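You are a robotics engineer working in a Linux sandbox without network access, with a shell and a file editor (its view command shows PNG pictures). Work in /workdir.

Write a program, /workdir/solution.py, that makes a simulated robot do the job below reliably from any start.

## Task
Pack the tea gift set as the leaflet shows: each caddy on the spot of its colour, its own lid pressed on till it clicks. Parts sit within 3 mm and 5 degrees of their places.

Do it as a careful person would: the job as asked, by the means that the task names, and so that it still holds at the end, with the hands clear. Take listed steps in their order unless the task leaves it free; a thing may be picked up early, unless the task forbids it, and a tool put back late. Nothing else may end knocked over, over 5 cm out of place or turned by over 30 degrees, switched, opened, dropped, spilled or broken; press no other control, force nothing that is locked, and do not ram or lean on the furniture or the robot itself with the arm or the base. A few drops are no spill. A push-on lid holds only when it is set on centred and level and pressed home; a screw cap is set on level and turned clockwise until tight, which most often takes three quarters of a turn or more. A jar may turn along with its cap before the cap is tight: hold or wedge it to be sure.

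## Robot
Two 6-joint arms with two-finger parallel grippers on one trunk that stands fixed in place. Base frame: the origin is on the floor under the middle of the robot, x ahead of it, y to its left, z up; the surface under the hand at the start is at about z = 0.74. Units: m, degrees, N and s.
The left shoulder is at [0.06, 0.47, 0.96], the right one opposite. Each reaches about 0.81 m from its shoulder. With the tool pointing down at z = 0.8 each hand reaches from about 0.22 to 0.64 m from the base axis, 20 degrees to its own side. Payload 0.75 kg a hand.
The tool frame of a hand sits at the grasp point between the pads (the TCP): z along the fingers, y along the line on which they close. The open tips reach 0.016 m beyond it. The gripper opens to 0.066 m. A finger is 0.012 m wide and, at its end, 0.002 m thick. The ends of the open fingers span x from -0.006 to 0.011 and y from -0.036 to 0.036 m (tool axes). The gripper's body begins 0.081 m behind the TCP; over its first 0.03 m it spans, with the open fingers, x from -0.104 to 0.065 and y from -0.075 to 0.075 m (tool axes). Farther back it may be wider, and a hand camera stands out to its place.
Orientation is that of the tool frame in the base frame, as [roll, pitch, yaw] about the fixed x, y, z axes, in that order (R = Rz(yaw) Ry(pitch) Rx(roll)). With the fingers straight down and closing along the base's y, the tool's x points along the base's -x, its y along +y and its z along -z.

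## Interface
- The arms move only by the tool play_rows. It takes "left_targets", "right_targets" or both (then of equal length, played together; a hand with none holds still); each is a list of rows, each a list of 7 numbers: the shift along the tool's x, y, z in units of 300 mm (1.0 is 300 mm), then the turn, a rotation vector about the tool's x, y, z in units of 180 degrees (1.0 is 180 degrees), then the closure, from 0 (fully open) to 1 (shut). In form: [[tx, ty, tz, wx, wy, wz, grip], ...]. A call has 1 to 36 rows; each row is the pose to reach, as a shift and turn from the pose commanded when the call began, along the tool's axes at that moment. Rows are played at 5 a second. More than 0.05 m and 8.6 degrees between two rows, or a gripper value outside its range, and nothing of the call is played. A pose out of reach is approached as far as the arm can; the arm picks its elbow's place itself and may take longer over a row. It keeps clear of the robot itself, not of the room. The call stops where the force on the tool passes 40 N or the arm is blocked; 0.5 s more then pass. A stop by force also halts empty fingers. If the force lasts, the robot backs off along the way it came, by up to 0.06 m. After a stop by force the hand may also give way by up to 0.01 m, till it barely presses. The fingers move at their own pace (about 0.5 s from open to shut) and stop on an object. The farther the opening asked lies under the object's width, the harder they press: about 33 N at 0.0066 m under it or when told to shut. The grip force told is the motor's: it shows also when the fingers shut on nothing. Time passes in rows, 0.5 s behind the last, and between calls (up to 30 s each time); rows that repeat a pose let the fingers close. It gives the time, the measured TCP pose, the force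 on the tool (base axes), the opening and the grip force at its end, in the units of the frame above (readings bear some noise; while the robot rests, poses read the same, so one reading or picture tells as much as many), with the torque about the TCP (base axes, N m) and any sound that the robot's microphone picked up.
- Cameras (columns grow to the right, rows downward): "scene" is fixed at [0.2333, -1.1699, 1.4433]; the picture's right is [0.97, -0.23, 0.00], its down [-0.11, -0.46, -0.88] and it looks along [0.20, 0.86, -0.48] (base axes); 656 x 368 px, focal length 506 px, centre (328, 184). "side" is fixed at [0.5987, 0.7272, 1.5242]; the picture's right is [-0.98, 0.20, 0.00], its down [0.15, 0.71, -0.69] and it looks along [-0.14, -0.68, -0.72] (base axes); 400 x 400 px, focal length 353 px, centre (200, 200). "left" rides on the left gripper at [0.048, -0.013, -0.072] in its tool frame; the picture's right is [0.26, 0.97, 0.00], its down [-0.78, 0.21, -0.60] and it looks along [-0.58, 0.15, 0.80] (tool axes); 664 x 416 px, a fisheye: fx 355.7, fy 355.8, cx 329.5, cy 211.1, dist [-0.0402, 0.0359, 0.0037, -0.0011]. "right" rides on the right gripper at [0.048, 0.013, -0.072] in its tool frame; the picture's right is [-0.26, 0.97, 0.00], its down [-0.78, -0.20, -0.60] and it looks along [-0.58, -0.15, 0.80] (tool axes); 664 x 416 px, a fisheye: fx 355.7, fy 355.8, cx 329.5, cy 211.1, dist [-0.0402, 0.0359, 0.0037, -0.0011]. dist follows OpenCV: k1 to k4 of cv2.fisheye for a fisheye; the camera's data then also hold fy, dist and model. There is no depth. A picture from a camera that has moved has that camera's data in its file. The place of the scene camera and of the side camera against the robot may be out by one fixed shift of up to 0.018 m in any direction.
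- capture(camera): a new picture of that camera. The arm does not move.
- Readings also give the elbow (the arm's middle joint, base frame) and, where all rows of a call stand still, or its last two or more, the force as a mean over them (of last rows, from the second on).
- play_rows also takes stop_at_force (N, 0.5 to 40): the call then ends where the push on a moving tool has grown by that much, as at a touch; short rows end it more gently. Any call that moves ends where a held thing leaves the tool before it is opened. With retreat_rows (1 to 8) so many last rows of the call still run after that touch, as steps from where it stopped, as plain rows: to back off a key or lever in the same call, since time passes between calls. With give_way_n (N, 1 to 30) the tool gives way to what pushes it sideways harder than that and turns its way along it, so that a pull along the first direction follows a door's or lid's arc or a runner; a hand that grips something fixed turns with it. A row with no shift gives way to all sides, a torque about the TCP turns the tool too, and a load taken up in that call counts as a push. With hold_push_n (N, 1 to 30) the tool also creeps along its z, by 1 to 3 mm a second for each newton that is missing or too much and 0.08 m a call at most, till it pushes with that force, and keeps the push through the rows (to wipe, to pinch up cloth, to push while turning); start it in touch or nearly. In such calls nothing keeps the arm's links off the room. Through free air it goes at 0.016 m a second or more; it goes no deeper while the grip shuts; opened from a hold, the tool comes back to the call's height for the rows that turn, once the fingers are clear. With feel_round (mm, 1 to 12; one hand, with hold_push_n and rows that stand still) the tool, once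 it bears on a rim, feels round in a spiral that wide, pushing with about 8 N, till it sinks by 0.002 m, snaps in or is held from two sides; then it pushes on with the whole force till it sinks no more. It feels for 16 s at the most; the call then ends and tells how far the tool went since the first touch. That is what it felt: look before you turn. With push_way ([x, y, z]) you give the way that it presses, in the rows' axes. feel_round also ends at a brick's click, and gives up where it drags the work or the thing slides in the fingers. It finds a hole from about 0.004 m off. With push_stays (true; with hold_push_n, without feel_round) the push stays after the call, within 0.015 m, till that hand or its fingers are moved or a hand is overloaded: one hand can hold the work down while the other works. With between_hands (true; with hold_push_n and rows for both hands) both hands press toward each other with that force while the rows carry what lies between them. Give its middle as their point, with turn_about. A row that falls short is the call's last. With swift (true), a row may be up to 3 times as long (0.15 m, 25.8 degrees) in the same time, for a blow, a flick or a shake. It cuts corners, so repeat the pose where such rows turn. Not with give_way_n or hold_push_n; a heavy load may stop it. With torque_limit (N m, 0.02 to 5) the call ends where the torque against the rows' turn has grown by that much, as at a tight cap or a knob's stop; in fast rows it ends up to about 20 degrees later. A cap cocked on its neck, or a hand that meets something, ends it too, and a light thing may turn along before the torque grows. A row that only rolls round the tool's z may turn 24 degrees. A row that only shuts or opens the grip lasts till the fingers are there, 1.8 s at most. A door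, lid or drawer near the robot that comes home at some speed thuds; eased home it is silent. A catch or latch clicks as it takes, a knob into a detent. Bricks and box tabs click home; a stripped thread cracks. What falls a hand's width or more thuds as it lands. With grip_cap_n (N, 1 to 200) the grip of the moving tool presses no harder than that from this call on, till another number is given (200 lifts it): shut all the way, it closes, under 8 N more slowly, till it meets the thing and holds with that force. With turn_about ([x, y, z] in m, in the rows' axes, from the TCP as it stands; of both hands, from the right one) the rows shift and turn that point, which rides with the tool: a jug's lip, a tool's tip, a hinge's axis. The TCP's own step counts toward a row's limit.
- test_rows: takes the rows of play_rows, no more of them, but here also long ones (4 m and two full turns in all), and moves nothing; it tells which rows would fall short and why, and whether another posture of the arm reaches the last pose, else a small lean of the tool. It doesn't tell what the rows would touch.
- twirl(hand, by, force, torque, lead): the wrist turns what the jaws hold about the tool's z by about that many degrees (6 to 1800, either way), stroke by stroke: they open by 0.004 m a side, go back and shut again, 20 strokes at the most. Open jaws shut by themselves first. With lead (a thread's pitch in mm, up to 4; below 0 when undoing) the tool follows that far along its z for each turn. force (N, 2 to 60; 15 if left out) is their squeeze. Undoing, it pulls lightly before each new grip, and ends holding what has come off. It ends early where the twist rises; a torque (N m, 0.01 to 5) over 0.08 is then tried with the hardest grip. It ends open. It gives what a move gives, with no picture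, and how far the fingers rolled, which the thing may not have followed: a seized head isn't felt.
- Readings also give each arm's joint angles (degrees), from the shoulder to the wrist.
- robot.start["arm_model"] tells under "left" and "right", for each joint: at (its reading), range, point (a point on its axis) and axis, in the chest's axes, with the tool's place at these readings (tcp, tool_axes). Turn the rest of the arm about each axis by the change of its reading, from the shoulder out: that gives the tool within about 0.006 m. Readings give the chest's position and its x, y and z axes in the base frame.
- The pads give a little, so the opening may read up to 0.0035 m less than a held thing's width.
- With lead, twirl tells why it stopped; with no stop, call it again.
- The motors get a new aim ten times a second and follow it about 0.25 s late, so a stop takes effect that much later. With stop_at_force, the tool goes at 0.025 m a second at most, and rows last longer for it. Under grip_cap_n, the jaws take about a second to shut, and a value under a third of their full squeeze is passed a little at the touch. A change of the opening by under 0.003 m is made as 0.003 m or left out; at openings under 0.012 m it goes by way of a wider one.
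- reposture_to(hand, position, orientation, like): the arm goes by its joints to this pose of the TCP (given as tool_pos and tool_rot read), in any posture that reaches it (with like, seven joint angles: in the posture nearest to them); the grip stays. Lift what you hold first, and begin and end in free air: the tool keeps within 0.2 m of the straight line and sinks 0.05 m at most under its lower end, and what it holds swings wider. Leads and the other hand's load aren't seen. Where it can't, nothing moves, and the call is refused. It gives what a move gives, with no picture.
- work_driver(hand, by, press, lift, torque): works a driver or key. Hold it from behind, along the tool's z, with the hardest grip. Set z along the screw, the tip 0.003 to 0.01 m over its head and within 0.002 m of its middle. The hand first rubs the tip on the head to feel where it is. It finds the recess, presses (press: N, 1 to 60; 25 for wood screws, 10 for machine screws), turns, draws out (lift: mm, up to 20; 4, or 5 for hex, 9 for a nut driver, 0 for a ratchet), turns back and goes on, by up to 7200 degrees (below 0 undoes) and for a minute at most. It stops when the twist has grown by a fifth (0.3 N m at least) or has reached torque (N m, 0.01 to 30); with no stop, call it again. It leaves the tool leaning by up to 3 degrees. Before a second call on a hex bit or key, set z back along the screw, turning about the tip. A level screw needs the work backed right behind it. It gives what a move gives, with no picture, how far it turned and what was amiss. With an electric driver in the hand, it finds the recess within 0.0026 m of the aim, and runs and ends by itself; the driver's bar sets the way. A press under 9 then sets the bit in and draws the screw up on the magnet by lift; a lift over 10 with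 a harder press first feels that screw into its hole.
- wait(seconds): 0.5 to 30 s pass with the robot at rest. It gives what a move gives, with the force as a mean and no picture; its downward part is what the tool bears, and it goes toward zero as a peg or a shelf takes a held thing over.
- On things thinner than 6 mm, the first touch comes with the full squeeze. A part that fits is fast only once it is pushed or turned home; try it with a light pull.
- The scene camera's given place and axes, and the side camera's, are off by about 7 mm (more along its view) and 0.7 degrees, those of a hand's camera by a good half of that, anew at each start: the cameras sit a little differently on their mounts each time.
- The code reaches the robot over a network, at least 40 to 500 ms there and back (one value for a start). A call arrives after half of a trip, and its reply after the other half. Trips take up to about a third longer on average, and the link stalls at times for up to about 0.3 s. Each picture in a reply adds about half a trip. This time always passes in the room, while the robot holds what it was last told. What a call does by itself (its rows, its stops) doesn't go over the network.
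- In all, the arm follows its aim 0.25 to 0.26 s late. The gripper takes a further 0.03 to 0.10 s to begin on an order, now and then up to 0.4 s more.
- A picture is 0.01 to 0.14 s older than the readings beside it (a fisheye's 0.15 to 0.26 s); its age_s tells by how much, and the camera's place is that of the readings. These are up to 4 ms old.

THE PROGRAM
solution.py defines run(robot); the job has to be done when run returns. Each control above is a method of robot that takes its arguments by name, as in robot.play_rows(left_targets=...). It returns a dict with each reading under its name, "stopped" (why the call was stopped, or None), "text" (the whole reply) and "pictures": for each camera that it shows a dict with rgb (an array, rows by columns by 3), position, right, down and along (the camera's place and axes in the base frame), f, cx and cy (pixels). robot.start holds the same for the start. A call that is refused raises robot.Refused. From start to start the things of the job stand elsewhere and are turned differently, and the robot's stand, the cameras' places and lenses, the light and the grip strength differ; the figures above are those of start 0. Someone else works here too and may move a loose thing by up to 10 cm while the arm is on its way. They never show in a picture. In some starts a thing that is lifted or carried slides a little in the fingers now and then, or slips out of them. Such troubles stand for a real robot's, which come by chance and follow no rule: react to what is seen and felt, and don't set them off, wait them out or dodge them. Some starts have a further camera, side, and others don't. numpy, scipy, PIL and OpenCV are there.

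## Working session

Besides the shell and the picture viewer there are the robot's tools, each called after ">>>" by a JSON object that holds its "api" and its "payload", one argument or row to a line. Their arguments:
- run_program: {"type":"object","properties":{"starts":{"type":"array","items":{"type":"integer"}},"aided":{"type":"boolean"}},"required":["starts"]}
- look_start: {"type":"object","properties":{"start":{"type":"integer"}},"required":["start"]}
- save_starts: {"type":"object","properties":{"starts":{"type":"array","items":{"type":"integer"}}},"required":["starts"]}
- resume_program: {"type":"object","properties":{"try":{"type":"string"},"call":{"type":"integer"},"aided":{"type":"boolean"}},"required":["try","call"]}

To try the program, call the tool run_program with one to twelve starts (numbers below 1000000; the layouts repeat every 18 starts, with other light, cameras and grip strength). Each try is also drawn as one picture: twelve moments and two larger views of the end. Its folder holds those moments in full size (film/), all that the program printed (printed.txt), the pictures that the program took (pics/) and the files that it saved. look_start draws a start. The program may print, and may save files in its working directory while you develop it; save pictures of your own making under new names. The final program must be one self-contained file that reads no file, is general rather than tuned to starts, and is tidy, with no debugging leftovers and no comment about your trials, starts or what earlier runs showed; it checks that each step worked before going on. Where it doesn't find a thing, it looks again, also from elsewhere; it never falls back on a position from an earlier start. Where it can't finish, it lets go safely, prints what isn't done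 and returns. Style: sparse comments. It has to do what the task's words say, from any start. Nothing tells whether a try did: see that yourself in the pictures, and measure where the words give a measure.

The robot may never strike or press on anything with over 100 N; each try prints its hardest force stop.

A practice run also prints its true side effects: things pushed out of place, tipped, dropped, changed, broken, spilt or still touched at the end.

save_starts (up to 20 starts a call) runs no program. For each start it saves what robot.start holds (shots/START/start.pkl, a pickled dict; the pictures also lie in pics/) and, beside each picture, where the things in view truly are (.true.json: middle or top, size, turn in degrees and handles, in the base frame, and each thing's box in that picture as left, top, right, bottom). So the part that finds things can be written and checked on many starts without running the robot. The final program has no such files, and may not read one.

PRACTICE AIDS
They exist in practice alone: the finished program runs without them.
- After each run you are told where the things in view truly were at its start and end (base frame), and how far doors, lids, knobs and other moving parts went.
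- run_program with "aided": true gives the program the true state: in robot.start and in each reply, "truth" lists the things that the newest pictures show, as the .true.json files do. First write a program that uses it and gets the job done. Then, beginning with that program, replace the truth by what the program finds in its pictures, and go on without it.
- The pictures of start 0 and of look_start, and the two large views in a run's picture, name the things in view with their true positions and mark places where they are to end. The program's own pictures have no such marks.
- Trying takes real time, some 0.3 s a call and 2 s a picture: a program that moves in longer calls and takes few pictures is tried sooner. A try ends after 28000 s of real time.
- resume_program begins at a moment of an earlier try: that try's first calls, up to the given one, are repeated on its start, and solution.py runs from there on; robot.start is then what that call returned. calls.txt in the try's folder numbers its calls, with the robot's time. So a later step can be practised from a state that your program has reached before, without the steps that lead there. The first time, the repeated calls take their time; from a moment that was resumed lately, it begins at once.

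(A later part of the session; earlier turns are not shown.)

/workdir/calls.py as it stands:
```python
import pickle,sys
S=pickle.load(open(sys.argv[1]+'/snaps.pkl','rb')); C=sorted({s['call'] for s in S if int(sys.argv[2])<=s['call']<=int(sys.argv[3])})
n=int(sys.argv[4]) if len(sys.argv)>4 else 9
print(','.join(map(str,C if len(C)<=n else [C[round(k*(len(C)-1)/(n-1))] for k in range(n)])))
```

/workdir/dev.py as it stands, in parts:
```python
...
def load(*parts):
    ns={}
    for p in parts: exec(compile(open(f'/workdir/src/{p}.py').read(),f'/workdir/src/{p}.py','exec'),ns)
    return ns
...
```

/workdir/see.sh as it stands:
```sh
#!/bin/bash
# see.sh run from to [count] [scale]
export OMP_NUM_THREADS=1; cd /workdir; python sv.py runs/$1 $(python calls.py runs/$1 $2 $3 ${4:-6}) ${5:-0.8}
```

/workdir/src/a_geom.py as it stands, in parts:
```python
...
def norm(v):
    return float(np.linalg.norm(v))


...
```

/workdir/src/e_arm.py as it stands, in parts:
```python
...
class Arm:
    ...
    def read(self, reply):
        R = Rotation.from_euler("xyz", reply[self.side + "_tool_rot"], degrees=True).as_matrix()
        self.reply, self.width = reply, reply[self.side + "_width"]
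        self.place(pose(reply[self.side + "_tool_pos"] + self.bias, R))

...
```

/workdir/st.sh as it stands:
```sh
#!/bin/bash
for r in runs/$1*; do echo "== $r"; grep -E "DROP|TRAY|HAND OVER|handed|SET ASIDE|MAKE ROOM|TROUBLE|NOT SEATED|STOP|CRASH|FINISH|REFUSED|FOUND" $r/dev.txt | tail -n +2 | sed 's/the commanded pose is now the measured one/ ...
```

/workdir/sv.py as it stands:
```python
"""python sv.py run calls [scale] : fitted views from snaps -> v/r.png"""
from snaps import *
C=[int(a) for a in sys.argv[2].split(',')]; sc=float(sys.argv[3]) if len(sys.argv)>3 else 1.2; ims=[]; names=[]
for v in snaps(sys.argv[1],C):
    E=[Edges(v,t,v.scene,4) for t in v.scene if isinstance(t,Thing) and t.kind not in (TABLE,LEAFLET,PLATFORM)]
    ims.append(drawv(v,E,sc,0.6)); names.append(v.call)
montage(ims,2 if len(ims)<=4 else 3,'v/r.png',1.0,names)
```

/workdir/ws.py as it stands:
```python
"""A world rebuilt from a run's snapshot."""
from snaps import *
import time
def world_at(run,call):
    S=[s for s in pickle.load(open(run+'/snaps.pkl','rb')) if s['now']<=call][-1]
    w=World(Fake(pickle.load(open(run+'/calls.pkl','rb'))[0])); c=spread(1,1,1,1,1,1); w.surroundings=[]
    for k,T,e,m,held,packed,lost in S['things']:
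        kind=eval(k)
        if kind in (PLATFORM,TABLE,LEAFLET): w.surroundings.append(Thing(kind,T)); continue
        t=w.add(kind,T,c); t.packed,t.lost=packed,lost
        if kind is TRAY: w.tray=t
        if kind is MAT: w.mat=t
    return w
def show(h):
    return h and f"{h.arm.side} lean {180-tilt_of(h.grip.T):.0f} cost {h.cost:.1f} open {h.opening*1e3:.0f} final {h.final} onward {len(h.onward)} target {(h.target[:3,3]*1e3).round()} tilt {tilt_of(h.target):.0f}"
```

>>> {"api": "run_program", "payload": {
  "starts": [5004,5005,5006,5007,5008,5009,5010,5011,5012,5013,5014,5015]
}}

```text
start 5004: the program ran to its end; ended at 1389 s after 604 calls; force stops 0; side effects: none; picture: runs/032_start5004/film.png
truly, at the start (base frame, m): long divider middle [0.485, -0.22, 0.765], turned 0.0 degrees; short divider middle [0.33, -0.02, 0.765], turned -90.0 degrees; short divider middle [0.37, -0.02, 0.765], turned -90.0 degrees; short divider middle [0.41, -0.02, 0.765], turned -90.0 degrees; green tea caddy middle [0.518, 0.427, 0.778], turned -141.0 degrees; tea cup middle [0.639, 0.237, 0.773], turned 40.0 degrees; blue tea caddy middle [0.525, 0.28, 0.778], turned -90.0 degrees; tea cup middle [0.525, 0.195, 0.773], turned -90.0 degrees; orange tea caddy middle [0.619, 0.444, 0.775], turned 30.0 degrees; tea cup middle [0.431, 0.208, 0.773], turned 61.0 degrees; black tea caddy middle [0.423, 0.378, 0.778], turned -74.0 degrees; tea cup middle [0.31, 0.414, 0.773], turned 24.0 degrees; case cover middle [0.487, -0.41, 0.803], turned -1.0 degrees; green caddy lid middle [0.597, 0.329, 0.756], turned 73.0 degrees; blue caddy lid middle [0.325, 0.342, 0.756], turned -86.0 degrees; orange caddy lid middle [0.355, 0.186, 0.756], turned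 -81.0 degrees
truly, at the end (base frame, m): long divider middle [0.539, -0.021, 0.773], turned 90.0 degrees; short divider middle [0.539, -0.086, 0.773], turned 180.0 degrees; short divider middle [0.539, 0.045, 0.773], turned 0.0 degrees; short divider middle [0.539, -0.02, 0.773], turned 180.0 degrees; green tea caddy middle [0.573, 0.078, 0.786], turned 174.0 degrees; tea cup middle [0.507, 0.078, 0.781], turned 11.0 degrees; blue tea caddy middle [0.573, 0.013, 0.786], turned 135.0 degrees; tea cup middle [0.506, 0.012, 0.781], turned -105.0 degrees; orange tea caddy middle [0.572, -0.054, 0.786], turned -57.0 degrees; tea cup middle [0.507, -0.053, 0.781], turned 16.0 degrees; black tea caddy middle [0.572, -0.12, 0.786], turned -134.0 degrees; tea cup middle [0.506, -0.119, 0.781], turned -21.0 degrees; case cover middle [0.538, -0.022, 0.811], turned 90.0 degrees; green caddy lid middle [0.573, 0.078, 0.812], turned 59.0 degrees; blue caddy lid middle [0.573, 0.013, 0.812], turned 170.0 degrees; orange caddy lid middle [0.572, -0.054, 0.812], turned 175.0 degrees

start 5005: the program ran to its end; ended at 1206 s after 583 calls; force stops 0; side effects: none; picture: runs/032_start5005/film.png
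truly, at the start (base frame, m): long divider middle [0.485, -0.27, 0.765], turned 0.0 degrees; short divider middle [0.33, -0.07, 0.765], turned -90.0 degrees; short divider middle [0.37, -0.07, 0.765], turned -90.0 degrees; short divider middle [0.41, -0.07, 0.765], turned -90.0 degrees; green tea caddy middle [0.445, 0.267, 0.778], turned 146.0 degrees; tea cup middle [0.603, 0.164, 0.773], turned 12.0 degrees; blue tea caddy middle [0.679, 0.299, 0.775], turned -165.0 degrees; tea cup middle [0.399, 0.438, 0.763], turned -15.0 degrees; orange tea caddy middle [0.441, 0.151, 0.778], turned -26.0 degrees; tea cup middle [0.381, 0.043, 0.773], turned 75.0 degrees; black tea caddy middle [0.321, 0.222, 0.778], turned -15.0 degrees; tea cup middle [0.345, -0.186, 0.773], turned 54.0 degrees; case cover middle [0.518, -0.457, 0.803], turned 172.0 degrees; green caddy lid middle [0.534, 0.313, 0.756], turned -122.0 degrees; blue caddy lid middle [0.466, 0.4, 0.752], turned -1.0 degrees; orange caddy lid middle [0.579, 0.395, 0.753], turned 111.0 degrees
truly, at the end (base frame, m): long divider middle [0.539, -0.071, 0.773], turned 90.0 degrees; short divider middle [0.539, -0.137, 0.773], turned 180.0 degrees; short divider middle [0.538, -0.071, 0.773], turned 180.0 degrees; short divider middle [0.538, -0.005, 0.773], turned 180.0 degrees; green tea caddy middle [0.572, 0.028, 0.786], turned 87.0 degrees; tea cup middle [0.506, 0.029, 0.781], turned -3.0 degrees; blue tea caddy middle [0.572, -0.039, 0.786], turned 164.0 degrees; tea cup middle [0.506, -0.17, 0.781], turned -144.0 degrees; orange tea caddy middle [0.572, -0.104, 0.786], turned -21.0 degrees; tea cup middle [0.506, -0.038, 0.781], turned 61.0 degrees; black tea caddy middle [0.572, -0.169, 0.786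], turned -33.0 degrees; tea cup middle [0.506, -0.104, 0.781], turned 53.0 degrees; case cover middle [0.539, -0.071, 0.811], turned -90.0 degrees; green caddy lid middle [0.572, 0.028, 0.812], turned 178.0 degrees; blue caddy lid middle [0.572, -0.039, 0.812], turned -138.0 degrees; orange caddy lid middle [0.572, -0.104, 0.812], turned -58.0 degrees

start 5006: the program ran to its end; ended at 1194 s after 529 calls; force stops 0; side effects: none; picture: runs/032_start5006/film.png
truly, at the start (base frame, m): long divider middle [0.485, -0.22, 0.765], turned 0.0 degrees; short divider middle [0.33, -0.02, 0.765], turned -90.0 degrees; short divider middle [0.37, -0.02, 0.765], turned -90.0 degrees; short divider middle [0.41, -0.02, 0.765], turned -90.0 degrees; green tea caddy middle [0.605, 0.28, 0.778], turned -90.0 degrees; tea cup middle [0.589, 0.176, 0.773], turned -80.0 degrees; blue tea caddy middle [0.525, 0.28, 0.778], turned -90.0 degrees; tea cup middle [0.373, 0.45, 0.764], turned 15.0 degrees; orange tea caddy middle [0.388, 0.29, 0.778], turned 0.0 degrees; tea cup middle [0.362, 0.373, 0.773], turned 165.0 degrees; black tea caddy middle [0.361, 0.122, 0.778], turned 43.0 degrees; tea cup middle [0.349, 0.215, 0.773], turned -141.0 degrees; case cover middle [0.474, -0.38, 0.803], turned -15.0 degrees; green caddy lid middle [0.643, 0.436, 0.754], turned 112.0 degrees; blue caddy lid middle [0.517, 0.396, 0.756], turned 52.0 degrees; orange caddy lid middle [0.445, 0.365, 0.756], turned 90.0 degrees
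truly, at the end (base frame, m): long divider middle [0.539, -0.019, 0.773], turned 90.0 degrees; short divider middle [0.539, -0.085, 0.773], turned -180.0 degrees; short divider middle [0.539, 0.047, 0.773], turned 0.0 degrees; short divider middle [0.539, -0.02, 0.773], turned -180.0 degrees; green tea caddy middle [0.573, 0.08, 0.786], turned -120.0 degrees; tea cup middle [0.507, 0.013, 0.781], turned -94.0 degrees; blue tea caddy middle [0.571, 0.014, 0.786], turned 150.0 degrees; tea cup middle [0.507, -0.118, 0.781], turned -45.0 degrees; orange tea caddy middle [0.573, -0.052, 0.786], turned -29.0 degrees; tea cup middle [0.506, 0.08, 0.781], turned 135.0 degrees; black tea caddy middle [0.572, -0.118, 0.786], turned 21.0 degrees; tea cup middle [0.506, -0.052, 0.781], turned 114.0 degrees; case cover middle [0.539, -0.02, 0.811], turned 90.0 degrees; green caddy lid middle [0.573, 0.08, 0.812], turned 18.0 degrees; blue caddy lid middle [0.571, 0.014, 0.812], turned 111.0 degrees; orange caddy lid middle [0.573, -0.052, 0.812], turned -45.0 degrees

start 5007: the program ran to its end; ended at 1371 s after 708 calls; force stops 0; side effects: none; picture: runs/032_start5007/film.png
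truly, at the start (base frame, m): long divider middle [0.535, -0.22, 0.765], turned 0.0 degrees; short divider middle [0.38, -0.02, 0.765], turned -90.0 degrees; short divider middle [0.42, -0.02, 0.765], turned -90.0 degrees; short divider middle [0.46, -0.02, 0.765], turned -90.0 degrees; green tea caddy middle [0.692, 0.453, 0.773], turned -26.0 degrees; tea cup middle [0.764, 0.341, 0.763], turned -106.0 degrees; blue tea caddy middle [0.605, 0.447, 0.774], turned -66.0 degrees; tea cup middle [0.642, 0.176, 0.773], turned 141.0 degrees; orange tea caddy middle [0.491, 0.296, 0.778], turned 14.0 degrees; tea cup middle [0.36, 0.16, 0.773], turned -115.0 degrees; black tea caddy middle [0.574, 0.275, 0.778], turned -62.0 degrees; tea cup middle [0.377, 0.263, 0.773], turned 159.0 degrees; case cover middle [0.527, -0.434, 0.803], turned -74.0 degrees; green caddy lid middle [0.657, 0.262, 0.756], turned 3.0 degrees; blue caddy lid middle [0.442, 0.107, 0.756], turned -39.0 degrees; orange caddy lid middle [0.468, 0.399, 0.756], turned 165.0 degrees
truly, at the end (base frame, m): long divider middle [0.588, -0.02, 0.773], turned 90.0 degrees; short divider middle [0.588, -0.087, 0.773], turned 180.0 degrees; short divider middle [0.588, 0.045, 0.773], turned 0.0 degrees; short divider middle [0.588, -0.021, 0.773], turned 180.0 degrees; green tea caddy middle [0.622, 0.079, 0.786], turned -89.0 degrees; tea cup middle [0.555, -0.119, 0.781], turned 40.0 degrees; blue tea caddy middle [0.62, 0.014, 0.786], turned 158.0 degrees; tea cup middle [0.555, 0.012, 0.781], turned 122.0 degrees; orange tea caddy middle [0.621, -0.053, 0.786], turned -32.0 degrees; tea cup middle [0.556, -0.054, 0.781], turned -130.0 degrees; black tea caddy middle [0.621, -0.12, 0.786], turned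 -109.0 degrees; tea cup middle [0.556, 0.078, 0.781], turned 115.0 degrees; case cover middle [0.587, -0.021, 0.811], turned 90.0 degrees; green caddy lid middle [0.622, 0.079, 0.812], turned 2.0 degrees; blue caddy lid middle [0.62, 0.014, 0.812], turned -129.0 degrees; orange caddy lid middle [0.621, -0.053, 0.812], turned 91.0 degrees

start 5008: the program ran to its end; ended at 994 s after 511 calls; force stops 0; side effects: none; picture: runs/032_start5008/film.png
truly, at the start (base frame, m): long divider middle [0.485, -0.22, 0.765], turned 0.0 degrees; short divider middle [0.33, -0.02, 0.765], turned -90.0 degrees; short divider middle [0.37, -0.02, 0.765], turned -90.0 degrees; short divider middle [0.41, -0.02, 0.765], turned -90.0 degrees; green tea caddy middle [0.592, 0.28, 0.778], turned 1.0 degrees; tea cup middle [0.633, 0.198, 0.773], turned 177.0 degrees; blue tea caddy middle [0.644, 0.361, 0.778], turned -146.0 degrees; tea cup middle [0.517, 0.235, 0.773], turned -25.0 degrees; orange tea caddy middle [0.568, 0.444, 0.775], turned 83.0 degrees; tea cup middle [0.425, 0.261, 0.773], turned 140.0 degrees; black tea caddy middle [0.316, 0.099, 0.778], turned 166.0 degrees; tea cup middle [0.33, 0.173, 0.773], turned 163.0 degrees; case cover middle [0.434, -0.406, 0.803], turned -121.0 degrees; green caddy lid middle [0.652, 0.446, 0.752], turned -28.0 degrees; blue caddy lid middle [0.518, 0.319, 0.756], turned 14.0 degrees; orange caddy lid middle [0.331, 0.25, 0.756], turned -71.0 degrees
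truly, at the end (base frame, m): long divider middle [0.539, -0.021, 0.773], turned 90.0 degrees; short divider middle [0.539, -0.086, 0.773], turned -180.0 degrees; short divider middle [0.539, 0.045, 0.773], turned 0.0 degrees; short divider middle [0.539, -0.021, 0.773], turned -180.0 degrees; green tea caddy middle [0.573, 0.078, 0.786], turned -29.0 degrees; tea cup middle [0.507, -0.054, 0.781], turned 162.0 degrees; blue tea caddy middle [0.572, 0.012, 0.786], turned -176.0 degrees; tea cup middle [0.507, 0.013, 0.781], turned -40.0 degrees; orange tea caddy middle [0.572, -0.052, 0.786], turned 5.0 degrees; tea cup middle [0.506, 0.079, 0.781], turned 125.0 degrees; black tea caddy middle [0.572, -0.119, 0.786], turned 151.0 degrees; tea cup middle [0.507, -0.119, 0.781], turned 163.0 degrees; case cover middle [0.538, -0.021, 0.811], turned 90.0 degrees; green caddy lid middle [0.573, 0.078, 0.812], turned -110.0 degrees; blue caddy lid middle [0.572, 0.012, 0.812], turned 29.0 degrees; orange caddy lid middle [0.572, -0.052, 0.812], turned -27.0 degrees

start 5009: the program ran to its end; ended at 1107 s after 555 calls; force stops 0; side effects: none; picture: runs/032_start5009/film.png
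truly, at the start (base frame, m): long divider middle [0.485, -0.22, 0.765], turned 0.0 degrees; short divider middle [0.33, -0.02, 0.765], turned -90.0 degrees; short divider middle [0.37, -0.02, 0.765], turned -90.0 degrees; short divider middle [0.41, -0.02, 0.765], turned -90.0 degrees; green tea caddy middle [0.615, 0.31, 0.778], turned -131.0 degrees; tea cup middle [0.638, 0.199, 0.773], turned 134.0 degrees; blue tea caddy middle [0.346, 0.369, 0.778], turned 169.0 degrees; tea cup middle [0.478, 0.186, 0.773], turned -76.0 degrees; orange tea caddy middle [0.445, 0.28, 0.778], turned -90.0 degrees; tea cup middle [0.394, 0.105, 0.773], turned -23.0 degrees; black tea caddy middle [0.414, 0.453, 0.773], turned -55.0 degrees; tea cup middle [0.349, 0.249, 0.773], turned 43.0 degrees; case cover middle [0.509, -0.43, 0.803], turned 77.0 degrees; green caddy lid middle [0.622, 0.435, 0.755], turned -96.0 degrees; blue caddy lid middle [0.509, 0.425, 0.756], turned 95.0 degrees; orange caddy lid middle [0.309, 0.144, 0.756], turned -59.0 degrees
truly, at the end (base frame, m): long divider middle [0.538, -0.02, 0.773], turned 90.0 degrees; short divider middle [0.538, -0.087, 0.773], turned 180.0 degrees; short divider middle [0.538, 0.046, 0.773], turned 0.0 degrees; short divider middle [0.538, -0.02, 0.773], turned 180.0 degrees; green tea caddy middle [0.571, 0.079, 0.786], turned -161.0 degrees; tea cup middle [0.507, 0.078, 0.781], turned 118.0 degrees; blue tea caddy middle [0.571, 0.012, 0.786], turned 79.0 degrees; tea cup middle [0.505, -0.053, 0.781], turned 26.0 degrees; orange tea caddy middle [0.571, -0.054, 0.786], turned -136.0 degrees; tea cup middle [0.505, 0.013, 0.781], turned -23.0 degrees; black tea caddy middle [0.572, -0.119, 0.786], turned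 -146.0 degrees; tea cup middle [0.505, -0.12, 0.781], turned 12.0 degrees; case cover middle [0.538, -0.021, 0.811], turned -90.0 degrees; green caddy lid middle [0.571, 0.079, 0.812], turned -179.0 degrees; blue caddy lid middle [0.571, 0.012, 0.812], turned 155.0 degrees; orange caddy lid middle [0.571, -0.054, 0.812], turned -90.0 degrees

start 5010: the program ran to its end; ended at 1111 s after 560 calls; force stops 0; side effects: none; picture: runs/032_start5010/film.png
truly, at the start (base frame, m): long divider middle [0.485, -0.32, 0.765], turned 0.0 degrees; short divider middle [0.33, -0.12, 0.765], turned -90.0 degrees; short divider middle [0.37, -0.12, 0.765], turned -90.0 degrees; short divider middle [0.41, -0.12, 0.765], turned -90.0 degrees; green tea caddy middle [0.531, 0.121, 0.778], turned 15.0 degrees; tea cup middle [0.634, 0.095, 0.773], turned 38.0 degrees; blue tea caddy middle [0.528, 0.345, 0.775], turned 176.0 degrees; tea cup middle [0.618, 0.35, 0.765], turned -116.0 degrees; orange tea caddy middle [0.405, -0.011, 0.778], turned -6.0 degrees; tea cup middle [0.445, 0.095, 0.773], turned -90.0 degrees; black tea caddy middle [0.335, 0.124, 0.778], turned 39.0 degrees; tea cup middle [0.333, 0.051, 0.773], turned -4.0 degrees; case cover middle [0.45, -0.524, 0.803], turned 33.0 degrees; green caddy lid middle [0.661, 0.19, 0.756], turned 169.0 degrees; blue caddy lid middle [0.349, 0.214, 0.756], turned 155.0 degrees; orange caddy lid middle [0.49, 0.198, 0.756], turned 160.0 degrees
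truly, at the end (base frame, m): long divider middle [0.539, -0.121, 0.773], turned 90.0 degrees; short divider middle [0.538, -0.186, 0.773], turned 180.0 degrees; short divider middle [0.538, -0.12, 0.773], turned 180.0 degrees; short divider middle [0.538, -0.054, 0.773], turned 180.0 degrees; green tea caddy middle [0.572, -0.022, 0.786], turned -19.0 degrees; tea cup middle [0.506, -0.153, 0.781], turned -22.0 degrees; blue tea caddy middle [0.573, -0.088, 0.786], turned 100.0 degrees; tea cup middle [0.506, -0.219, 0.781], turned 169.0 degrees; orange tea caddy middle [0.572, -0.153, 0.786], turned -6.0 degrees; tea cup middle [0.507, -0.022, 0.781], turned -90.0 degrees; black tea caddy middle [0.572, -0.219, 0.786], turned 23.0 degrees; tea cup middle [0.506, -0.088, 0.781], turned -19.0 degrees; case cover middle [0.539, -0.121, 0.811], turned 90.0 degrees; green caddy lid middle [0.572, -0.022, 0.812], turned 169.0 degrees; blue caddy lid middle [0.573, -0.088, 0.812], turned 109.0 degrees; orange caddy lid middle [0.572, -0.153, 0.812], turned 100.0 degrees

start 5011: the program ran to its end; ended at 1244 s after 604 calls; force stops 0; side effects: none; picture: runs/032_start5011/film.png
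truly, at the start (base frame, m): long divider middle [0.535, -0.32, 0.765], turned 0.0 degrees; short divider middle [0.38, -0.12, 0.765], turned -90.0 degrees; short divider middle [0.42, -0.12, 0.765], turned -90.0 degrees; short divider middle [0.46, -0.12, 0.765], turned -90.0 degrees; green tea caddy middle [0.655, 0.18, 0.778], turned -90.0 degrees; tea cup middle [0.667, 0.08, 0.773], turned 178.0 degrees; blue tea caddy middle [0.647, 0.344, 0.775], turned -85.0 degrees; tea cup middle [0.575, 0.095, 0.773], turned -90.0 degrees; orange tea caddy middle [0.469, 0.016, 0.778], turned 156.0 degrees; tea cup middle [0.443, 0.108, 0.773], turned -90.0 degrees; black tea caddy middle [0.357, 0.191, 0.778], turned 90.0 degrees; tea cup middle [0.366, 0.086, 0.773], turned -36.0 degrees; case cover middle [0.587, -0.532, 0.803], turned 113.0 degrees; green caddy lid middle [0.692, 0.262, 0.756], turned -159.0 degrees; blue caddy lid middle [0.546, 0.235, 0.756], turned 57.0 degrees; orange caddy lid middle [0.471, 0.254, 0.756], turned 7.0 degrees
truly, at the end (base frame, m): long divider middle [0.589, -0.12, 0.773], turned 90.0 degrees; short divider middle [0.588, -0.186, 0.773], turned 180.0 degrees; short divider middle [0.589, -0.12, 0.773], turned 180.0 degrees; short divider middle [0.589, -0.054, 0.773], turned 180.0 degrees; green tea caddy middle [0.623, -0.021, 0.786], turned 75.0 degrees; tea cup middle [0.557, -0.087, 0.781], turned 133.0 degrees; blue tea caddy middle [0.623, -0.086, 0.786], turned -130.0 degrees; tea cup middle [0.557, -0.021, 0.781], turned -105.0 degrees; orange tea caddy middle [0.623, -0.151, 0.786], turned 156.0 degrees; tea cup middle [0.556, -0.153, 0.781], turned -105.0 degrees; black tea caddy middle [0.623, -0.219, 0.786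], turned 74.0 degrees; tea cup middle [0.556, -0.219, 0.781], turned -51.0 degrees; case cover middle [0.589, -0.121, 0.811], turned -90.0 degrees; green caddy lid middle [0.623, -0.021, 0.812], turned 159.0 degrees; blue caddy lid middle [0.623, -0.086, 0.812], turned 42.0 degrees; orange caddy lid middle [0.623, -0.151, 0.812], turned -22.0 degrees

start 5012: the program ran to its end; ended at 4281 s after 1503 calls; force stops 0; side effects: tea caddy2 on the floor; picture: runs/032_start5012/film.png
truly, at the start (base frame, m): long divider middle [0.485, -0.22, 0.765], turned 0.0 degrees; short divider middle [0.33, -0.02, 0.765], turned -90.0 degrees; short divider middle [0.37, -0.02, 0.765], turned -90.0 degrees; short divider middle [0.41, -0.02, 0.765], turned -90.0 degrees; green tea caddy middle [0.635, 0.263, 0.778], turned -73.0 degrees; tea cup middle [0.605, 0.195, 0.773], turned -90.0 degrees; blue tea caddy middle [0.458, 0.275, 0.778], turned -116.0 degrees; tea cup middle [0.541, 0.364, 0.773], turned -176.0 degrees; orange tea caddy middle [0.312, 0.444, 0.775], turned -44.0 degrees; tea cup middle [0.431, 0.474, 0.764], turned 17.0 degrees; black tea caddy middle [0.343, 0.247, 0.778], turned 153.0 degrees; tea cup middle [0.364, 0.164, 0.773], turned -139.0 degrees; case cover middle [0.546, -0.396, 0.803], turned -173.0 degrees; green caddy lid middle [0.658, 0.352, 0.756], turned -133.0 degrees; blue caddy lid middle [0.524, 0.446, 0.752], turned 165.0 degrees; orange caddy lid middle [0.473, 0.194, 0.756], turned 153.0 degrees
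truly, at the end (base frame, m): long divider middle [0.539, -0.02, 0.773], turned 90.0 degrees; short divider middle [0.539, -0.086, 0.773], turned 180.0 degrees; short divider middle [0.538, 0.047, 0.773], turned 0.0 degrees; short divider middle [0.539, -0.02, 0.773], turned 180.0 degrees; green tea caddy middle [0.572, 0.08, 0.786], turned -102.0 degrees; tea cup middle [0.605, 0.195, 0.773], turned -90.0 degrees; blue tea caddy middle [0.572, 0.013, 0.786], turned -178.0 degrees; tea cup middle [0.541, 0.364, 0.773], turned -176.0 degrees; orange tea caddy middle [0.134, 0.824, 0.024], turned -107.0 degrees; tea cup middle [0.429, 0.476, 0.764], turned 6.0 degrees; black tea caddy middle [0.572, -0.119, 0.786], turned 124.0 degrees; tea cup middle [0.364, 0.164, 0.773], turned -139.0 degrees; case cover middle [0.546, -0.396, 0.803], turned -173.0 degrees; green caddy lid middle [0.658, 0.352, 0.756], turned -133.0 degrees; blue caddy lid middle [0.524, 0.446, 0.752], turned 165.0 degrees; orange caddy lid middle [0.473, 0.194, 0.756], turned 153.0 degrees
Stopped: the orange caddy is not to be seen. Not packed: orange caddy, green lid, blue lid, orange lid, black lid, cup, cup, cup, cup, cover.

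start 5013: the program ran to its end; ended at 1074 s after 548 calls; force stops 0; side effects: none; picture: runs/032_start5013/film.png
truly, at the start (base frame, m): long divider middle [0.485, -0.22, 0.765], turned 0.0 degrees; short divider middle [0.33, -0.02, 0.765], turned -90.0 degrees; short divider middle [0.37, -0.02, 0.765], turned -90.0 degrees; short divider middle [0.41, -0.02, 0.765], turned -90.0 degrees; green tea caddy middle [0.593, 0.291, 0.778], turned 87.0 degrees; tea cup middle [0.631, 0.169, 0.773], turned -163.0 degrees; blue tea caddy middle [0.516, 0.316, 0.778], turned -173.0 degrees; tea cup middle [0.553, 0.483, 0.763], turned 3.0 degrees; orange tea caddy middle [0.366, 0.12, 0.778], turned 5.0 degrees; tea cup middle [0.507, 0.175, 0.773], turned 66.0 degrees; black tea caddy middle [0.399, 0.428, 0.778], turned 6.0 degrees; tea cup middle [0.448, 0.356, 0.773], turned 93.0 degrees; case cover middle [0.524, -0.356, 0.803], turned -20.0 degrees; green caddy lid middle [0.647, 0.381, 0.756], turned -159.0 degrees; blue caddy lid middle [0.352, 0.289, 0.756], turned 25.0 degrees; orange caddy lid middle [0.47, 0.439, 0.754], turned -164.0 degrees
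truly, at the end (base frame, m): long divider middle [0.539, -0.021, 0.773], turned 90.0 degrees; short divider middle [0.539, -0.087, 0.773], turned 179.0 degrees; short divider middle [0.539, 0.045, 0.773], turned 0.0 degrees; short divider middle [0.539, -0.022, 0.773], turned 180.0 degrees; green tea caddy middle [0.574, 0.077, 0.786], turned 57.0 degrees; tea cup middle [0.507, -0.054, 0.781], turned -178.0 degrees; blue tea caddy middle [0.572, 0.011, 0.786], turned -99.0 degrees; tea cup middle [0.505, -0.12, 0.781], turned -119.0 degrees; orange tea caddy middle [0.573, -0.054, 0.786], turned -11.0 degrees; tea cup middle [0.507, 0.013, 0.781], turned 51.0 degrees; black tea caddy middle [0.573, -0.12, 0.786], turned -54.0 degrees; tea cup middle [0.507, 0.078, 0.781], turned 62.0 degrees; case cover middle [0.539, -0.021, 0.811], turned 90.0 degrees; green caddy lid middle [0.574, 0.077, 0.812], turned 171.0 degrees; blue caddy lid middle [0.572, 0.011, 0.812], turned 85.0 degrees; orange caddy lid middle [0.573, -0.054, 0.812], turned 75.0 degrees

start 5014: the program ran to its end; ended at 1350 s after 673 calls; force stops 0; side effects: none; picture: runs/032_start5014/film.png
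truly, at the start (base frame, m): long divider middle [0.485, -0.22, 0.765], turned 0.0 degrees; short divider middle [0.33, -0.02, 0.765], turned -90.0 degrees; short divider middle [0.37, -0.02, 0.765], turned -90.0 degrees; short divider middle [0.41, -0.02, 0.765], turned -90.0 degrees; green tea caddy middle [0.651, 0.332, 0.778], turned -41.0 degrees; tea cup middle [0.662, 0.236, 0.773], turned 81.0 degrees; blue tea caddy middle [0.355, 0.122, 0.778], turned -80.0 degrees; tea cup middle [0.637, 0.424, 0.773], turned -153.0 degrees; orange tea caddy middle [0.518, 0.192, 0.778], turned 57.0 degrees; tea cup middle [0.408, 0.219, 0.773], turned 35.0 degrees; black tea caddy middle [0.307, 0.289, 0.778], turned -119.0 degrees; tea cup middle [0.326, 0.207, 0.773], turned 85.0 degrees; case cover middle [0.479, -0.442, 0.803], turned -136.0 degrees; green caddy lid middle [0.553, 0.365, 0.756], turned -45.0 degrees; blue caddy lid middle [0.445, 0.437, 0.754], turned 30.0 degrees; orange caddy lid middle [0.406, 0.328, 0.756], turned -13.0 degrees
truly, at the end (base frame, m): long divider middle [0.539, -0.019, 0.773], turned 90.0 degrees; short divider middle [0.54, -0.084, 0.773], turned -180.0 degrees; short divider middle [0.538, 0.048, 0.773], turned 0.0 degrees; short divider middle [0.539, -0.018, 0.773], turned 180.0 degrees; green tea caddy middle [0.573, 0.081, 0.786], turned -71.0 degrees; tea cup middle [0.507, 0.08, 0.781], turned 52.0 degrees; blue tea caddy middle [0.573, 0.014, 0.786], turned -109.0 degrees; tea cup middle [0.506, -0.117, 0.781], turned 147.0 degrees; orange tea caddy middle [0.572, -0.051, 0.786], turned 46.0 degrees; tea cup middle [0.506, 0.015, 0.781], turned 51.0 degrees; black tea caddy middle [0.574, -0.117, 0.786], turned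 -149.0 degrees; tea cup middle [0.506, -0.051, 0.781], turned 176.0 degrees; case cover middle [0.539, -0.018, 0.811], turned 90.0 degrees; green caddy lid middle [0.573, 0.081, 0.812], turned -75.0 degrees; blue caddy lid middle [0.573, 0.014, 0.812], turned -89.0 degrees; orange caddy lid middle [0.572, -0.051, 0.812], turned -91.0 degrees

start 5015: the program ran to its end; ended at 1217 s after 587 calls; force stops 0; side effects: none; picture: runs/032_start5015/film.png
truly, at the start (base frame, m): long divider middle [0.485, -0.32, 0.765], turned 0.0 degrees; short divider middle [0.33, -0.12, 0.765], turned -90.0 degrees; short divider middle [0.37, -0.12, 0.765], turned -90.0 degrees; short divider middle [0.41, -0.12, 0.765], turned -90.0 degrees; green tea caddy middle [0.413, 0.025, 0.778], turned -19.0 degrees; tea cup middle [0.633, 0.08, 0.773], turned -106.0 degrees; blue tea caddy middle [0.496, 0.185, 0.778], turned 118.0 degrees; tea cup middle [0.546, 0.069, 0.773], turned -176.0 degrees; orange tea caddy middle [0.613, 0.166, 0.778], turned 3.0 degrees; tea cup middle [0.604, 0.259, 0.773], turned -74.0 degrees; black tea caddy middle [0.399, 0.344, 0.775], turned -133.0 degrees; tea cup middle [0.336, 0.029, 0.773], turned 78.0 degrees; case cover middle [0.513, -0.507, 0.803], turned 141.0 degrees; green caddy lid middle [0.505, 0.342, 0.753], turned 136.0 degrees; blue caddy lid middle [0.525, 0.265, 0.756], turned 90.0 degrees; orange caddy lid middle [0.377, 0.163, 0.756], turned 6.0 degrees
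truly, at the end (base frame, m): long divider middle [0.539, -0.121, 0.773], turned 90.0 degrees; short divider middle [0.539, -0.186, 0.773], turned 180.0 degrees; short divider middle [0.539, -0.12, 0.773], turned -180.0 degrees; short divider middle [0.539, -0.054, 0.773], turned 180.0 degrees; green tea caddy middle [0.573, -0.022, 0.786], turned -19.0 degrees; tea cup middle [0.507, -0.153, 0.781], turned -120.0 degrees; blue tea caddy middle [0.572, -0.088, 0.786], turned 89.0 degrees; tea cup middle [0.507, -0.021, 0.781], turned 169.0 degrees; orange tea caddy middle [0.573, -0.153, 0.786], turned -44.0 degrees; tea cup middle [0.506, -0.219, 0.781], turned -44.0 degrees; black tea caddy middle [0.573, -0.219, 0.786], turned 138.0 degrees; tea cup middle [0.506, -0.087, 0.781], turned 63.0 degrees; case cover middle [0.539, -0.12, 0.811], turned -90.0 degrees; green caddy lid middle [0.573, -0.022, 0.812], turned -1.0 degrees; blue caddy lid middle [0.572, -0.088, 0.812], turned 15.0 degrees; orange caddy lid middle [0.573, -0.153, 0.812], turned -42.0 degrees
```

```bash
cd /workdir && ./st.sh 032 130 8 | grep -v truth | cut -c1-140; grep -n "orange caddy" runs/032_start5012/dev.txt | head -12 | cut -c1-220
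```

```text
== runs/032_start5004
[330 803s] NOT SEATED orange caddy [2.6 0.1 0. ] 38/59 
[330 803s] TROUBLE the orange caddy doesn't sit in its place
[341 850s] NOT SEATED blue caddy [2.3 0.1 0. ] 29/50 
[602 1374s] FINISH MB 612 unfilled [] failures 1 lag [[[-0.1, -0.2, 0.1, -0.1, -0.2, -0.2], [-0.1, -0.0, 0.1, 0.1, -0.0, 0.0]], [[
== runs/032_start5005
[211 479s] STOP row 5 (right hand): the held thing left the tool; 
[211 479s] TROUBLE the lift was stopped
[220 502s] FOUND [('orange c', 441, 155, 0)] missing [] 2s
[581 1192s] FINISH MB 612 unfilled [] failures 1 lag [[[-0.0, -0.3, -0.1, -0.0, -0.1, -0.0], [-0.0, -0.0, 0.0, 0.0, 0.1, 0.1]], [[
== runs/032_start5006
[233 567s] TROUBLE something has moved
[240 588s] FOUND [('black ca', 441, 178, 0)] missing [] 2s
[527 1181s] FINISH MB 612 unfilled [] failures 1 lag [[[-0.0, -0.1, -0.0, -0.1, -0.1, -0.1], [0.1, -0.0, 0.0, 0.0, 0.1, 0.2]], [[0
== runs/032_start5007
[280 584s] STOP row 5 (right hand): the held thing left the tool; 
[280 584s] TROUBLE the lift was stopped
[291 607s] FOUND [('black ca', 384, 59, 0)] missing [] 3s
[376 752s] TROUBLE something has moved
[384 766s] FOUND [('orange l', 426, 323, 0)] missing [] 3s
[474 928s] TROUBLE the black lid needs another grip
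[632 1216s] STOP row 5 (left hand): the held thing left the tool; 
[632 1216s] TROUBLE the lift was stopped
== runs/032_start5008
[151 349s] TROUBLE the short divider doesn't go in
[509 982s] FINISH MB 612 unfilled [] failures 0 lag [[[-0.0, -0.2, 0.0, -0.1, -0.1, -0.1], [0.0, 0.0, 0.0, 0.1, 0.2, 0.1]], [[-0.0
== runs/032_start5009
[432 856s] STOP row 9 (left hand): the held thing left the tool; 
[432 856s] TROUBLE the left arm was stopped on its way
[440 870s] FOUND [('cup', 473, 166, 0)] missing [] 2s
[553 1095s] FINISH MB 612 unfilled [] failures 1 lag [[[0.0, -0.2, -0.1, 0.0, -0.0, 0.0], [0.0, 0.0, 0.0, 0.1, 0.1, 0.1]], [[-0.0,
== runs/032_start5010
[151 354s] TROUBLE something has moved
[157 366s] FOUND [('green ca', 531, 67, 0)] missing [] 3s
[558 1098s] FINISH MB 612 unfilled [] failures 1 lag [[[-0.1, -0.2, -0.1, 0.0, 0.0, 0.0], [-0.0, 0.1, 0.0, 0.1, 0.2, 0.2]], [[0.1,
== runs/032_start5011
[164 405s] TROUBLE the green caddy can't be set down in this grip
[602 1230s] FINISH MB 617 unfilled [] failures 1 lag [[[-0.0, -0.2, -0.2, -0.1, 0.3, -0.0], [0.0, -0.0, -0.2, 0.0, 0.4, 0.1]], [[0
== runs/032_start5012
[68 195s] TROUBLE the long divider doesn't go in
[167 429s] TRAY (41, 75) [ 0.  -0.  -0.   0.   0.  -0.2]
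[215 526s] STOP row 13 (left hand): the held thing left the tool; 
[215 526s] TROUBLE the left arm was stopped on its way
[223 539s] FOUND [] missing ['orange caddy'] 3s
[239 579s] FOUND [] missing ['orange caddy'] 11s
[256 626s] FOUND [] missing ['orange caddy'] 8s
[273 676s] FOUND [] missing ['orange caddy'] 11s
== runs/032_start5013
[546 1061s] FINISH MB 612 unfilled [] failures 0 lag [[[-0.0, -0.2, -0.2, -0.0, 0.1, -0.1], [0.0, -0.0, 0.0, 0.1, 0.1, -0.0]], [[0
== runs/032_start5014
[202 454s] TROUBLE something has moved
[209 474s] FOUND [('orange c', 418, 48, 0)] missing [] 2s
[358 751s] TROUBLE the orange lid doesn't click
[361 755s] TROUBLE the orange lid can't be set down in this grip
[374 784s] FOUND [('orange l', 396, -134, 0)] missing [] 2s
[385 829s] NOT SEATED orange caddy [6.8 0.2 0. ] 69/84 
[671 1336s] FINISH MB 612 unfilled [] failures 2 lag [[[-0.0, -0.1, -0.1, -0.1, -0.0, -0.0], [0.0, 0.1, -0.1, 0.1, 0.2, 0.1]], [[0
== runs/032_start5015
[227 516s] TROUBLE something has moved
[233 529s] FOUND [('orange c', 405, -20, 0)] missing [] 2s
[585 1204s] FINISH MB 612 unfilled [] failures 1 lag [[[0.0, -0.1, -0.1, -0.0, -0.0, -0.1], [-0.1, 0.1, -0.1, 0.1, 0.1, 0.1]], [[-
102:[202 497s] PICK orange caddy left lean 0 x 4 cost 1.9  open 64 tilt 19 relay [384.  89. 749.] at [306. 449. 775.] q [ 12.  10. 142. -34.  35.  12.]
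112:[223 539s] FOUND [] missing ['orange caddy'] 3s
113:[239 579s] FOUND [] missing ['orange caddy'] 11s
114:[256 626s] FOUND [] missing ['orange caddy'] 8s
115:[273 676s] FOUND [] missing ['orange caddy'] 11s
116:[290 725s] FOUND [] missing ['orange caddy'] 11s
120:[303 784s] FOUND [] missing ['orange caddy'] 2s
121:[319 823s] FOUND [] missing ['orange caddy'] 9s
122:[336 867s] FOUND [] missing ['orange caddy'] 8s
123:[353 913s] FOUND [] missing ['orange caddy'] 7s
124:[370 960s] FOUND [] missing ['orange caddy'] 11s
125:[370 960s] TROUBLE the orange caddy is not to be seen
```

```bash
cd /workdir && export OMP_NUM_THREADS=1 && sed -n 100,113p runs/032_start5012/dev.txt | cut -c1-200; python - <<'E'
import pickle,numpy as np
s,L=pickle.load(open('runs/032_start5012/calls.pkl','rb'))
for i in range(202,219):
    n,k,r=L[i]; print(i+1,n,r['tag'][1:],r.get('left_tool_pos'),r.get('left_tool_rot'),r.get('left_width'),len(k.get('left_targets',[])),r.get('heard'))
E
./see.sh 032_start5012 203 218 6 0.7
```

```text
[202 497s]  released 70/98 off [ 0.5 -0.8  0.1  0.   0.  -0. ] 
[202 497s] SITS blue caddy [1.  0.1 0. ] 70/98 
[202 497s] PICK orange caddy left lean 0 x 4 cost 1.9  open 64 tilt 19 relay [384.  89. 749.] at [306. 449. 775.] q [ 12.  10. 142. -34.  35.  12.]
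[204 505s]  watch 68/73 moved [-0.4 -0.9  0.2 -0.3  0.3 -0. ] 
[206 508s]  watch 74/83 moved [-0.3  0.5  1.6  0.3  0.   0. ] 
[211 517s]   settle 5 [1.2 0.1] [-0.1  0.1 -0.2]
[212 519s]   jaws 40 -> 46.7 28.4 [-0.4  0.6  0.2  0.2  0.1  0.1]
[214 520s]  hold 70/98 moved [-0.2 -0.   0.5  0.  -0.6  0. ] w 46.7 
[215 526s] STOP play_rows stopped in row 13 (left hand): the held thing left the tool; the commanded pose is now the measured one
[215 526s] TEXT heard: thud | stopped in row 13 (left hand): the held thing left the tool; the commanded pose is now the measured one
[215 526s] TROUBLE the left arm was stopped on its way
[216 527s] TEXT heard: thud
[223 539s] FOUND [] missing ['orange caddy'] 3s
[239 579s] FOUND [] missing ['orange caddy'] 11s
203 play_rows ('pick', 'travel') [0.3187, 0.4798, 0.8576] [-162.2, -6.4, -152.7] 0.0646 28 None
204 capture ('pick', 'watch') None None None 0 None
205 play_rows ('pick',) [0.3188, 0.471, 0.8287] [-162.3, -6.7, -152.5] 0.0646 4 None
206 capture ('pick', 'watch') None None None 0 None
207 play_rows ('pick', 'settle') [0.3187, 0.4608, 0.7965] [-162.8, -6.7, -152.2] 0.0646 5 None
208 play_rows ('pick', 'settle') [0.3189, 0.4598, 0.7966] [-162.4, -6.7, -152.4] 0.0646 3 None
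209 play_rows ('pick', 'settle') [0.3187, 0.4597, 0.7966] [-162.5, -6.7, -152.4] 0.0646 3 None
210 play_rows ('pick', 'settle') [0.3184, 0.4597, 0.7965] [-162.5, -6.7, -152.4] 0.0646 3 None
211 play_rows ('pick', 'settle') [0.316, 0.4589, 0.7956] [-162.5, -7.0, -152.4] 0.0646 3 None
212 play_rows ('pick', 'jaws') [0.3156, 0.4595, 0.7958] [-162.7, -7.0, -152.3] 0.0467 3 None
213 play_rows ('pick',) [0.3161, 0.4594, 0.8261] [-162.4, -6.7, -152.5] 0.0467 5 None
214 capture ('pick', 'check_hold') None None None 0 None
215 play_rows ('place', 'carry', 'travel') [0.3843, 0.3229, 0.932] [-169.6, -2.7, 171.5] 0.0398 30 thud
216 reposture_to ('recover', 'sync') [0.3838, 0.3231, 0.9322] [-169.6, -2.9, 171.5] 0.0398 0 thud
217 reposture_to ('recover', 'sync') [0.3839, 0.3229, 0.9323] [-169.6, -2.8, 171.5] 0.0398 0 None
218 play_rows ('audit', 'search', 'travel') [0.3022, 0.3137, 0.9421] [-179.8, -21.7, 134.5] 0.0658 11 None
219 capture ('audit', 'search') None None None 0 None
```

View /workdir/v/r.png

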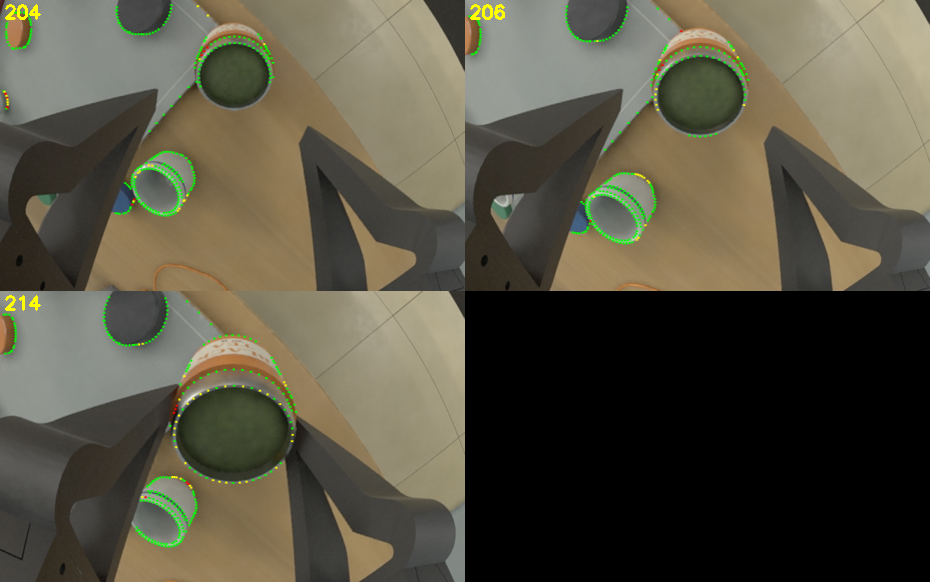

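```bash
cd /workdir && export OMP_NUM_THREADS=1 && cat > t78.py <<'E'
"""natural slips: where and outcome"""
import pickle,glob,os,re,numpy as np
n=0;rows=[]
for run in sorted(glob.glob('runs/0*_start*')):
    st=int(run.split('start')[1])
    if not os.path.exists(run+'/calls.pkl') or not os.path.exists(run+'/dev.txt'): continue
    D=open(run+'/dev.txt').read().split('\n')
    if any('DROP' in l for l in D) or 900<=st<2000 or 4000<=st<5000: continue
    s,L=pickle.load(open(run+'/calls.pkl','rb'))
    if len(L)<350: continue
    n+=1
    for i,(nm,k,r) in enumerate(L):
        if r.get('stopped') and 'left the tool' in r['stopped']:
            side='left' if 'left hand' in r['stopped'] else 'right'
            pick=[l for l in D if ' PICK ' in l and int(l[1:].split()[0])<=i][-1]
            j=max(j for j in range(i) if L[j][2].get('tag',())[-1:]==('jaws',) and side+'_targets' in L[j][1]) if 'tag' in r else i
            p0=np.array(L[j][2][side+'_tool_pos']); p=np.array(r[side+'_tool_pos'])
            f=[l for l in D if ' FOUND ' in l and int(l[1:].split()[0])>i][:1]
            print(run[5:],i+1,' '.join(pick.split('PICK')[1].split()[:2]),r.get('tag',())[-1:],'rise',round((p[2]-p0[2])*1e3),'away',round(np.linalg.norm(p[:2]-p0[:2])*1e3),'t',round(r['time']-L[j][2]['time'],1),r.get('heard'),f and f[0].split('FOUND')[1][:50])
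print(n,'runs')
E
python t78.py | head -70
```

```text
015_start28 325 green caddy ('pick',) rise 45 away 2 t 2.4 None  [('green ca', 574, 83, 0)] missing [] 1s
019_start33 55 long divider ('pick',) rise 28 away 2 t 1.9 None  [] missing ['long divider'] 2s
019_start36 453 cup left ('travel',) rise 88 away 57 t 4.9 None  [('cup', 368, 386, 88)] missing [] 1s
020_start37 530 cover right ('travel',) rise 158 away 54 t 6.2 thud  [('cover', 511, -417, 0)] missing [] 1s
021_start47 560 cover right ('travel',) rise 121 away 58 t 6.6 thud  [('cover', 518, -472, 0)] missing [] 1s
023_start210 160 blue caddy ('travel',) rise 68 away 22 t 4.9 None  [('blue cad', 555, 290, 0)] missing [] 0s
023_start214 242 black caddy ('pick',) rise 33 away 2 t 2.1 None  [('black ca', 649, 458, 12)] missing [] 1s
023_start214 488 cup left ('travel',) rise 120 away 59 t 5.4 None  [('cup', 692, 177, 0)] missing [] 1s
023_start215 321 black lid ('pick',) rise 29 away 2 t 2.0 None  [('black li', 198, 319, 2)] missing [] 0s
023_start215 568 cover right ('pick',) rise 33 away 3 t 1.6 None  [('cover', 503, -377, 0)] missing [] 1s
023_start215 591 cover right ('pick',) rise 33 away 2 t 1.4 None  [('cover', 502, -380, 0)] missing [] 1s
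028_start2023 477 cup left ('travel',) rise 73 away 20 t 4.9 None  [('cup', 580, 103, 0)] missing [] 1s
029_start2026 215 orange caddy ('travel',) rise 73 away 85 t 5.3 None  [('orange c', 415, 93, 91)] missing [] 1s
030_start2031 317 black caddy ('pick',) rise 30 away 1 t 1.6 None  [('black ca', 342, 299, 0)] missing [] 0s
030_start2031 562 cup left ('pick',) rise 29 away 0 t 2.1 None  [('cup', 443, 239, 0)] missing [] 1s
030_start2032 56 long divider ('pick',) rise 28 away 1 t 2.0 None  [('long div', 535, -219, 180)] missing [] 3s
030_start2032 599 black caddy ('travel',) rise 121 away 93 t 6.0 None  [('black ca', 491, 57, 89)] missing [] 7s
032_start5005 211 orange caddy ('pick',) rise 26 away 3 t 2.0 None  [('orange c', 441, 155, 0)] missing [] 2s
032_start5007 280 black caddy ('pick',) rise 30 away 1 t 1.8 None  [('black ca', 384, 59, 0)] missing [] 3s
032_start5007 632 cup left ('pick',) rise 32 away 2 t 2.2 None  [('cup', 398, 132, 0)] missing [] 2s
032_start5009 432 cup left ('travel',) rise 112 away 58 t 5.7 None  [('cup', 473, 166, 0)] missing [] 2s
032_start5012 215 orange caddy ('travel',) rise 136 away 153 t 6.9 thud  [] missing ['orange caddy'] 3s
69 runs
```

```bash
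cd /workdir && cat t68.py; grep -n "arcs(\|paths(\|way_to(" src/*.py | cut -c1-160
```

```text
"""which kind of way the carries get"""
from ws import *
import sys, snaps
G=sys.modules[way_to.__module__].__dict__ if way_to.__module__ in sys.modules else way_to.__globals__
G=way_to.__globals__
_paths=G['paths']; calls=[]
def paths(arm,T,steady):
    calls.append(steady); return _paths(arm,T,steady)
G['paths']=paths
for run in sys.argv[1:]:
    w=world_at(run,120)
    P=[(LONG,0,0,90),(SHORT,0,-PITCH,0),(SHORT,0,PITCH,0),(CADDIES['green'],ROW,1.5*PITCH,0),(CADDIES['black'],ROW,-1.5*PITCH,0),(CUP,-ROW,.5*PITCH,0),(COVER,0,0,90)]
    for kind,x,y,yaw in P:
        goal=w.tray.T@pose(np.multiply([x,y,FLOOR],MM),rot_z(yaw))
        for th in [t for t in w.things if t.kind is kind and not t.packed][:2]:
            hop=Routes(w,th,goal).best()
            if not hop or hop.onward: print(kind.name,"no hop",hop and show(hop)); continue
            arm=hop.arm; T0=th.T
            q=arm.joints(reachable(arm,shifted(hop.hand,.03*UP))); arm.q=q; arm.hand=Frame(arm.true(q)); arm.width=hop.grip.width
            th.T,th.parent,arm.held=inv(hop.hand)@th.T,arm.hand,th
            rise=rise_for(kind,hop.final); ob=Obstacles(w.standing())
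            hand=stance(arm,kind,hop.target,inv(th.T),opening_for(arm.width),rise,ob,1.5*MM)[1]
            calls.clear(); t=time.process_time(); p=way_to(arm,shifted(hand,rise*UP),ob); t=time.process_time()-t
            load=apply(th.T,th.shape.skin(.015))
            if p:
                Hs=[arm.true(q) for q in p]; low=[apply(H,load)[:,2].min()-MAT_Z for H in Hs]; d=[norm((H-Hs[-1])[:2,3]) for H in Hs]
                print(run[5:],kind.name,arm.side,hop.final,'modes',len(calls),'rows',len(p),f'{t:.1f}s','top',round(max(low)*1e3),'end',[(round(a*1e3),round(b*1e3)) for a,b in zip(d,low)][-9::2])
            else: print(kind.name,'no way')
            th.T,th.parent,arm.held=T0,None,None
src/h_plan.py:138:def arcs(arm, start, end, steady):
src/h_plan.py:163:def paths(arm, T, steady):
src/h_plan.py:169:            for arc in arcs(arm, out[-1], back[-1], steady):
src/h_plan.py:173:def way_to(arm, T, obstacles):
src/h_plan.py:195:        for path in paths(arm, T, steady):
src/i_skills.py:73:        path = way_to(arm, T, self.obstacles(arm))
src/i_skills.py:85:        if T is None or not way_to(arm, T, Obstacles(self.standing() + self.unseen)):
src/i_skills.py:112:            if worth(T) > 0.05 and way_to(eye, T, obstacles):
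src/k_hands.py:110:        T, grip, hold = next((way for way in ways if way_to(giver, way[0] @ inv(thing.T), obstacles)), [None] * 3)
```

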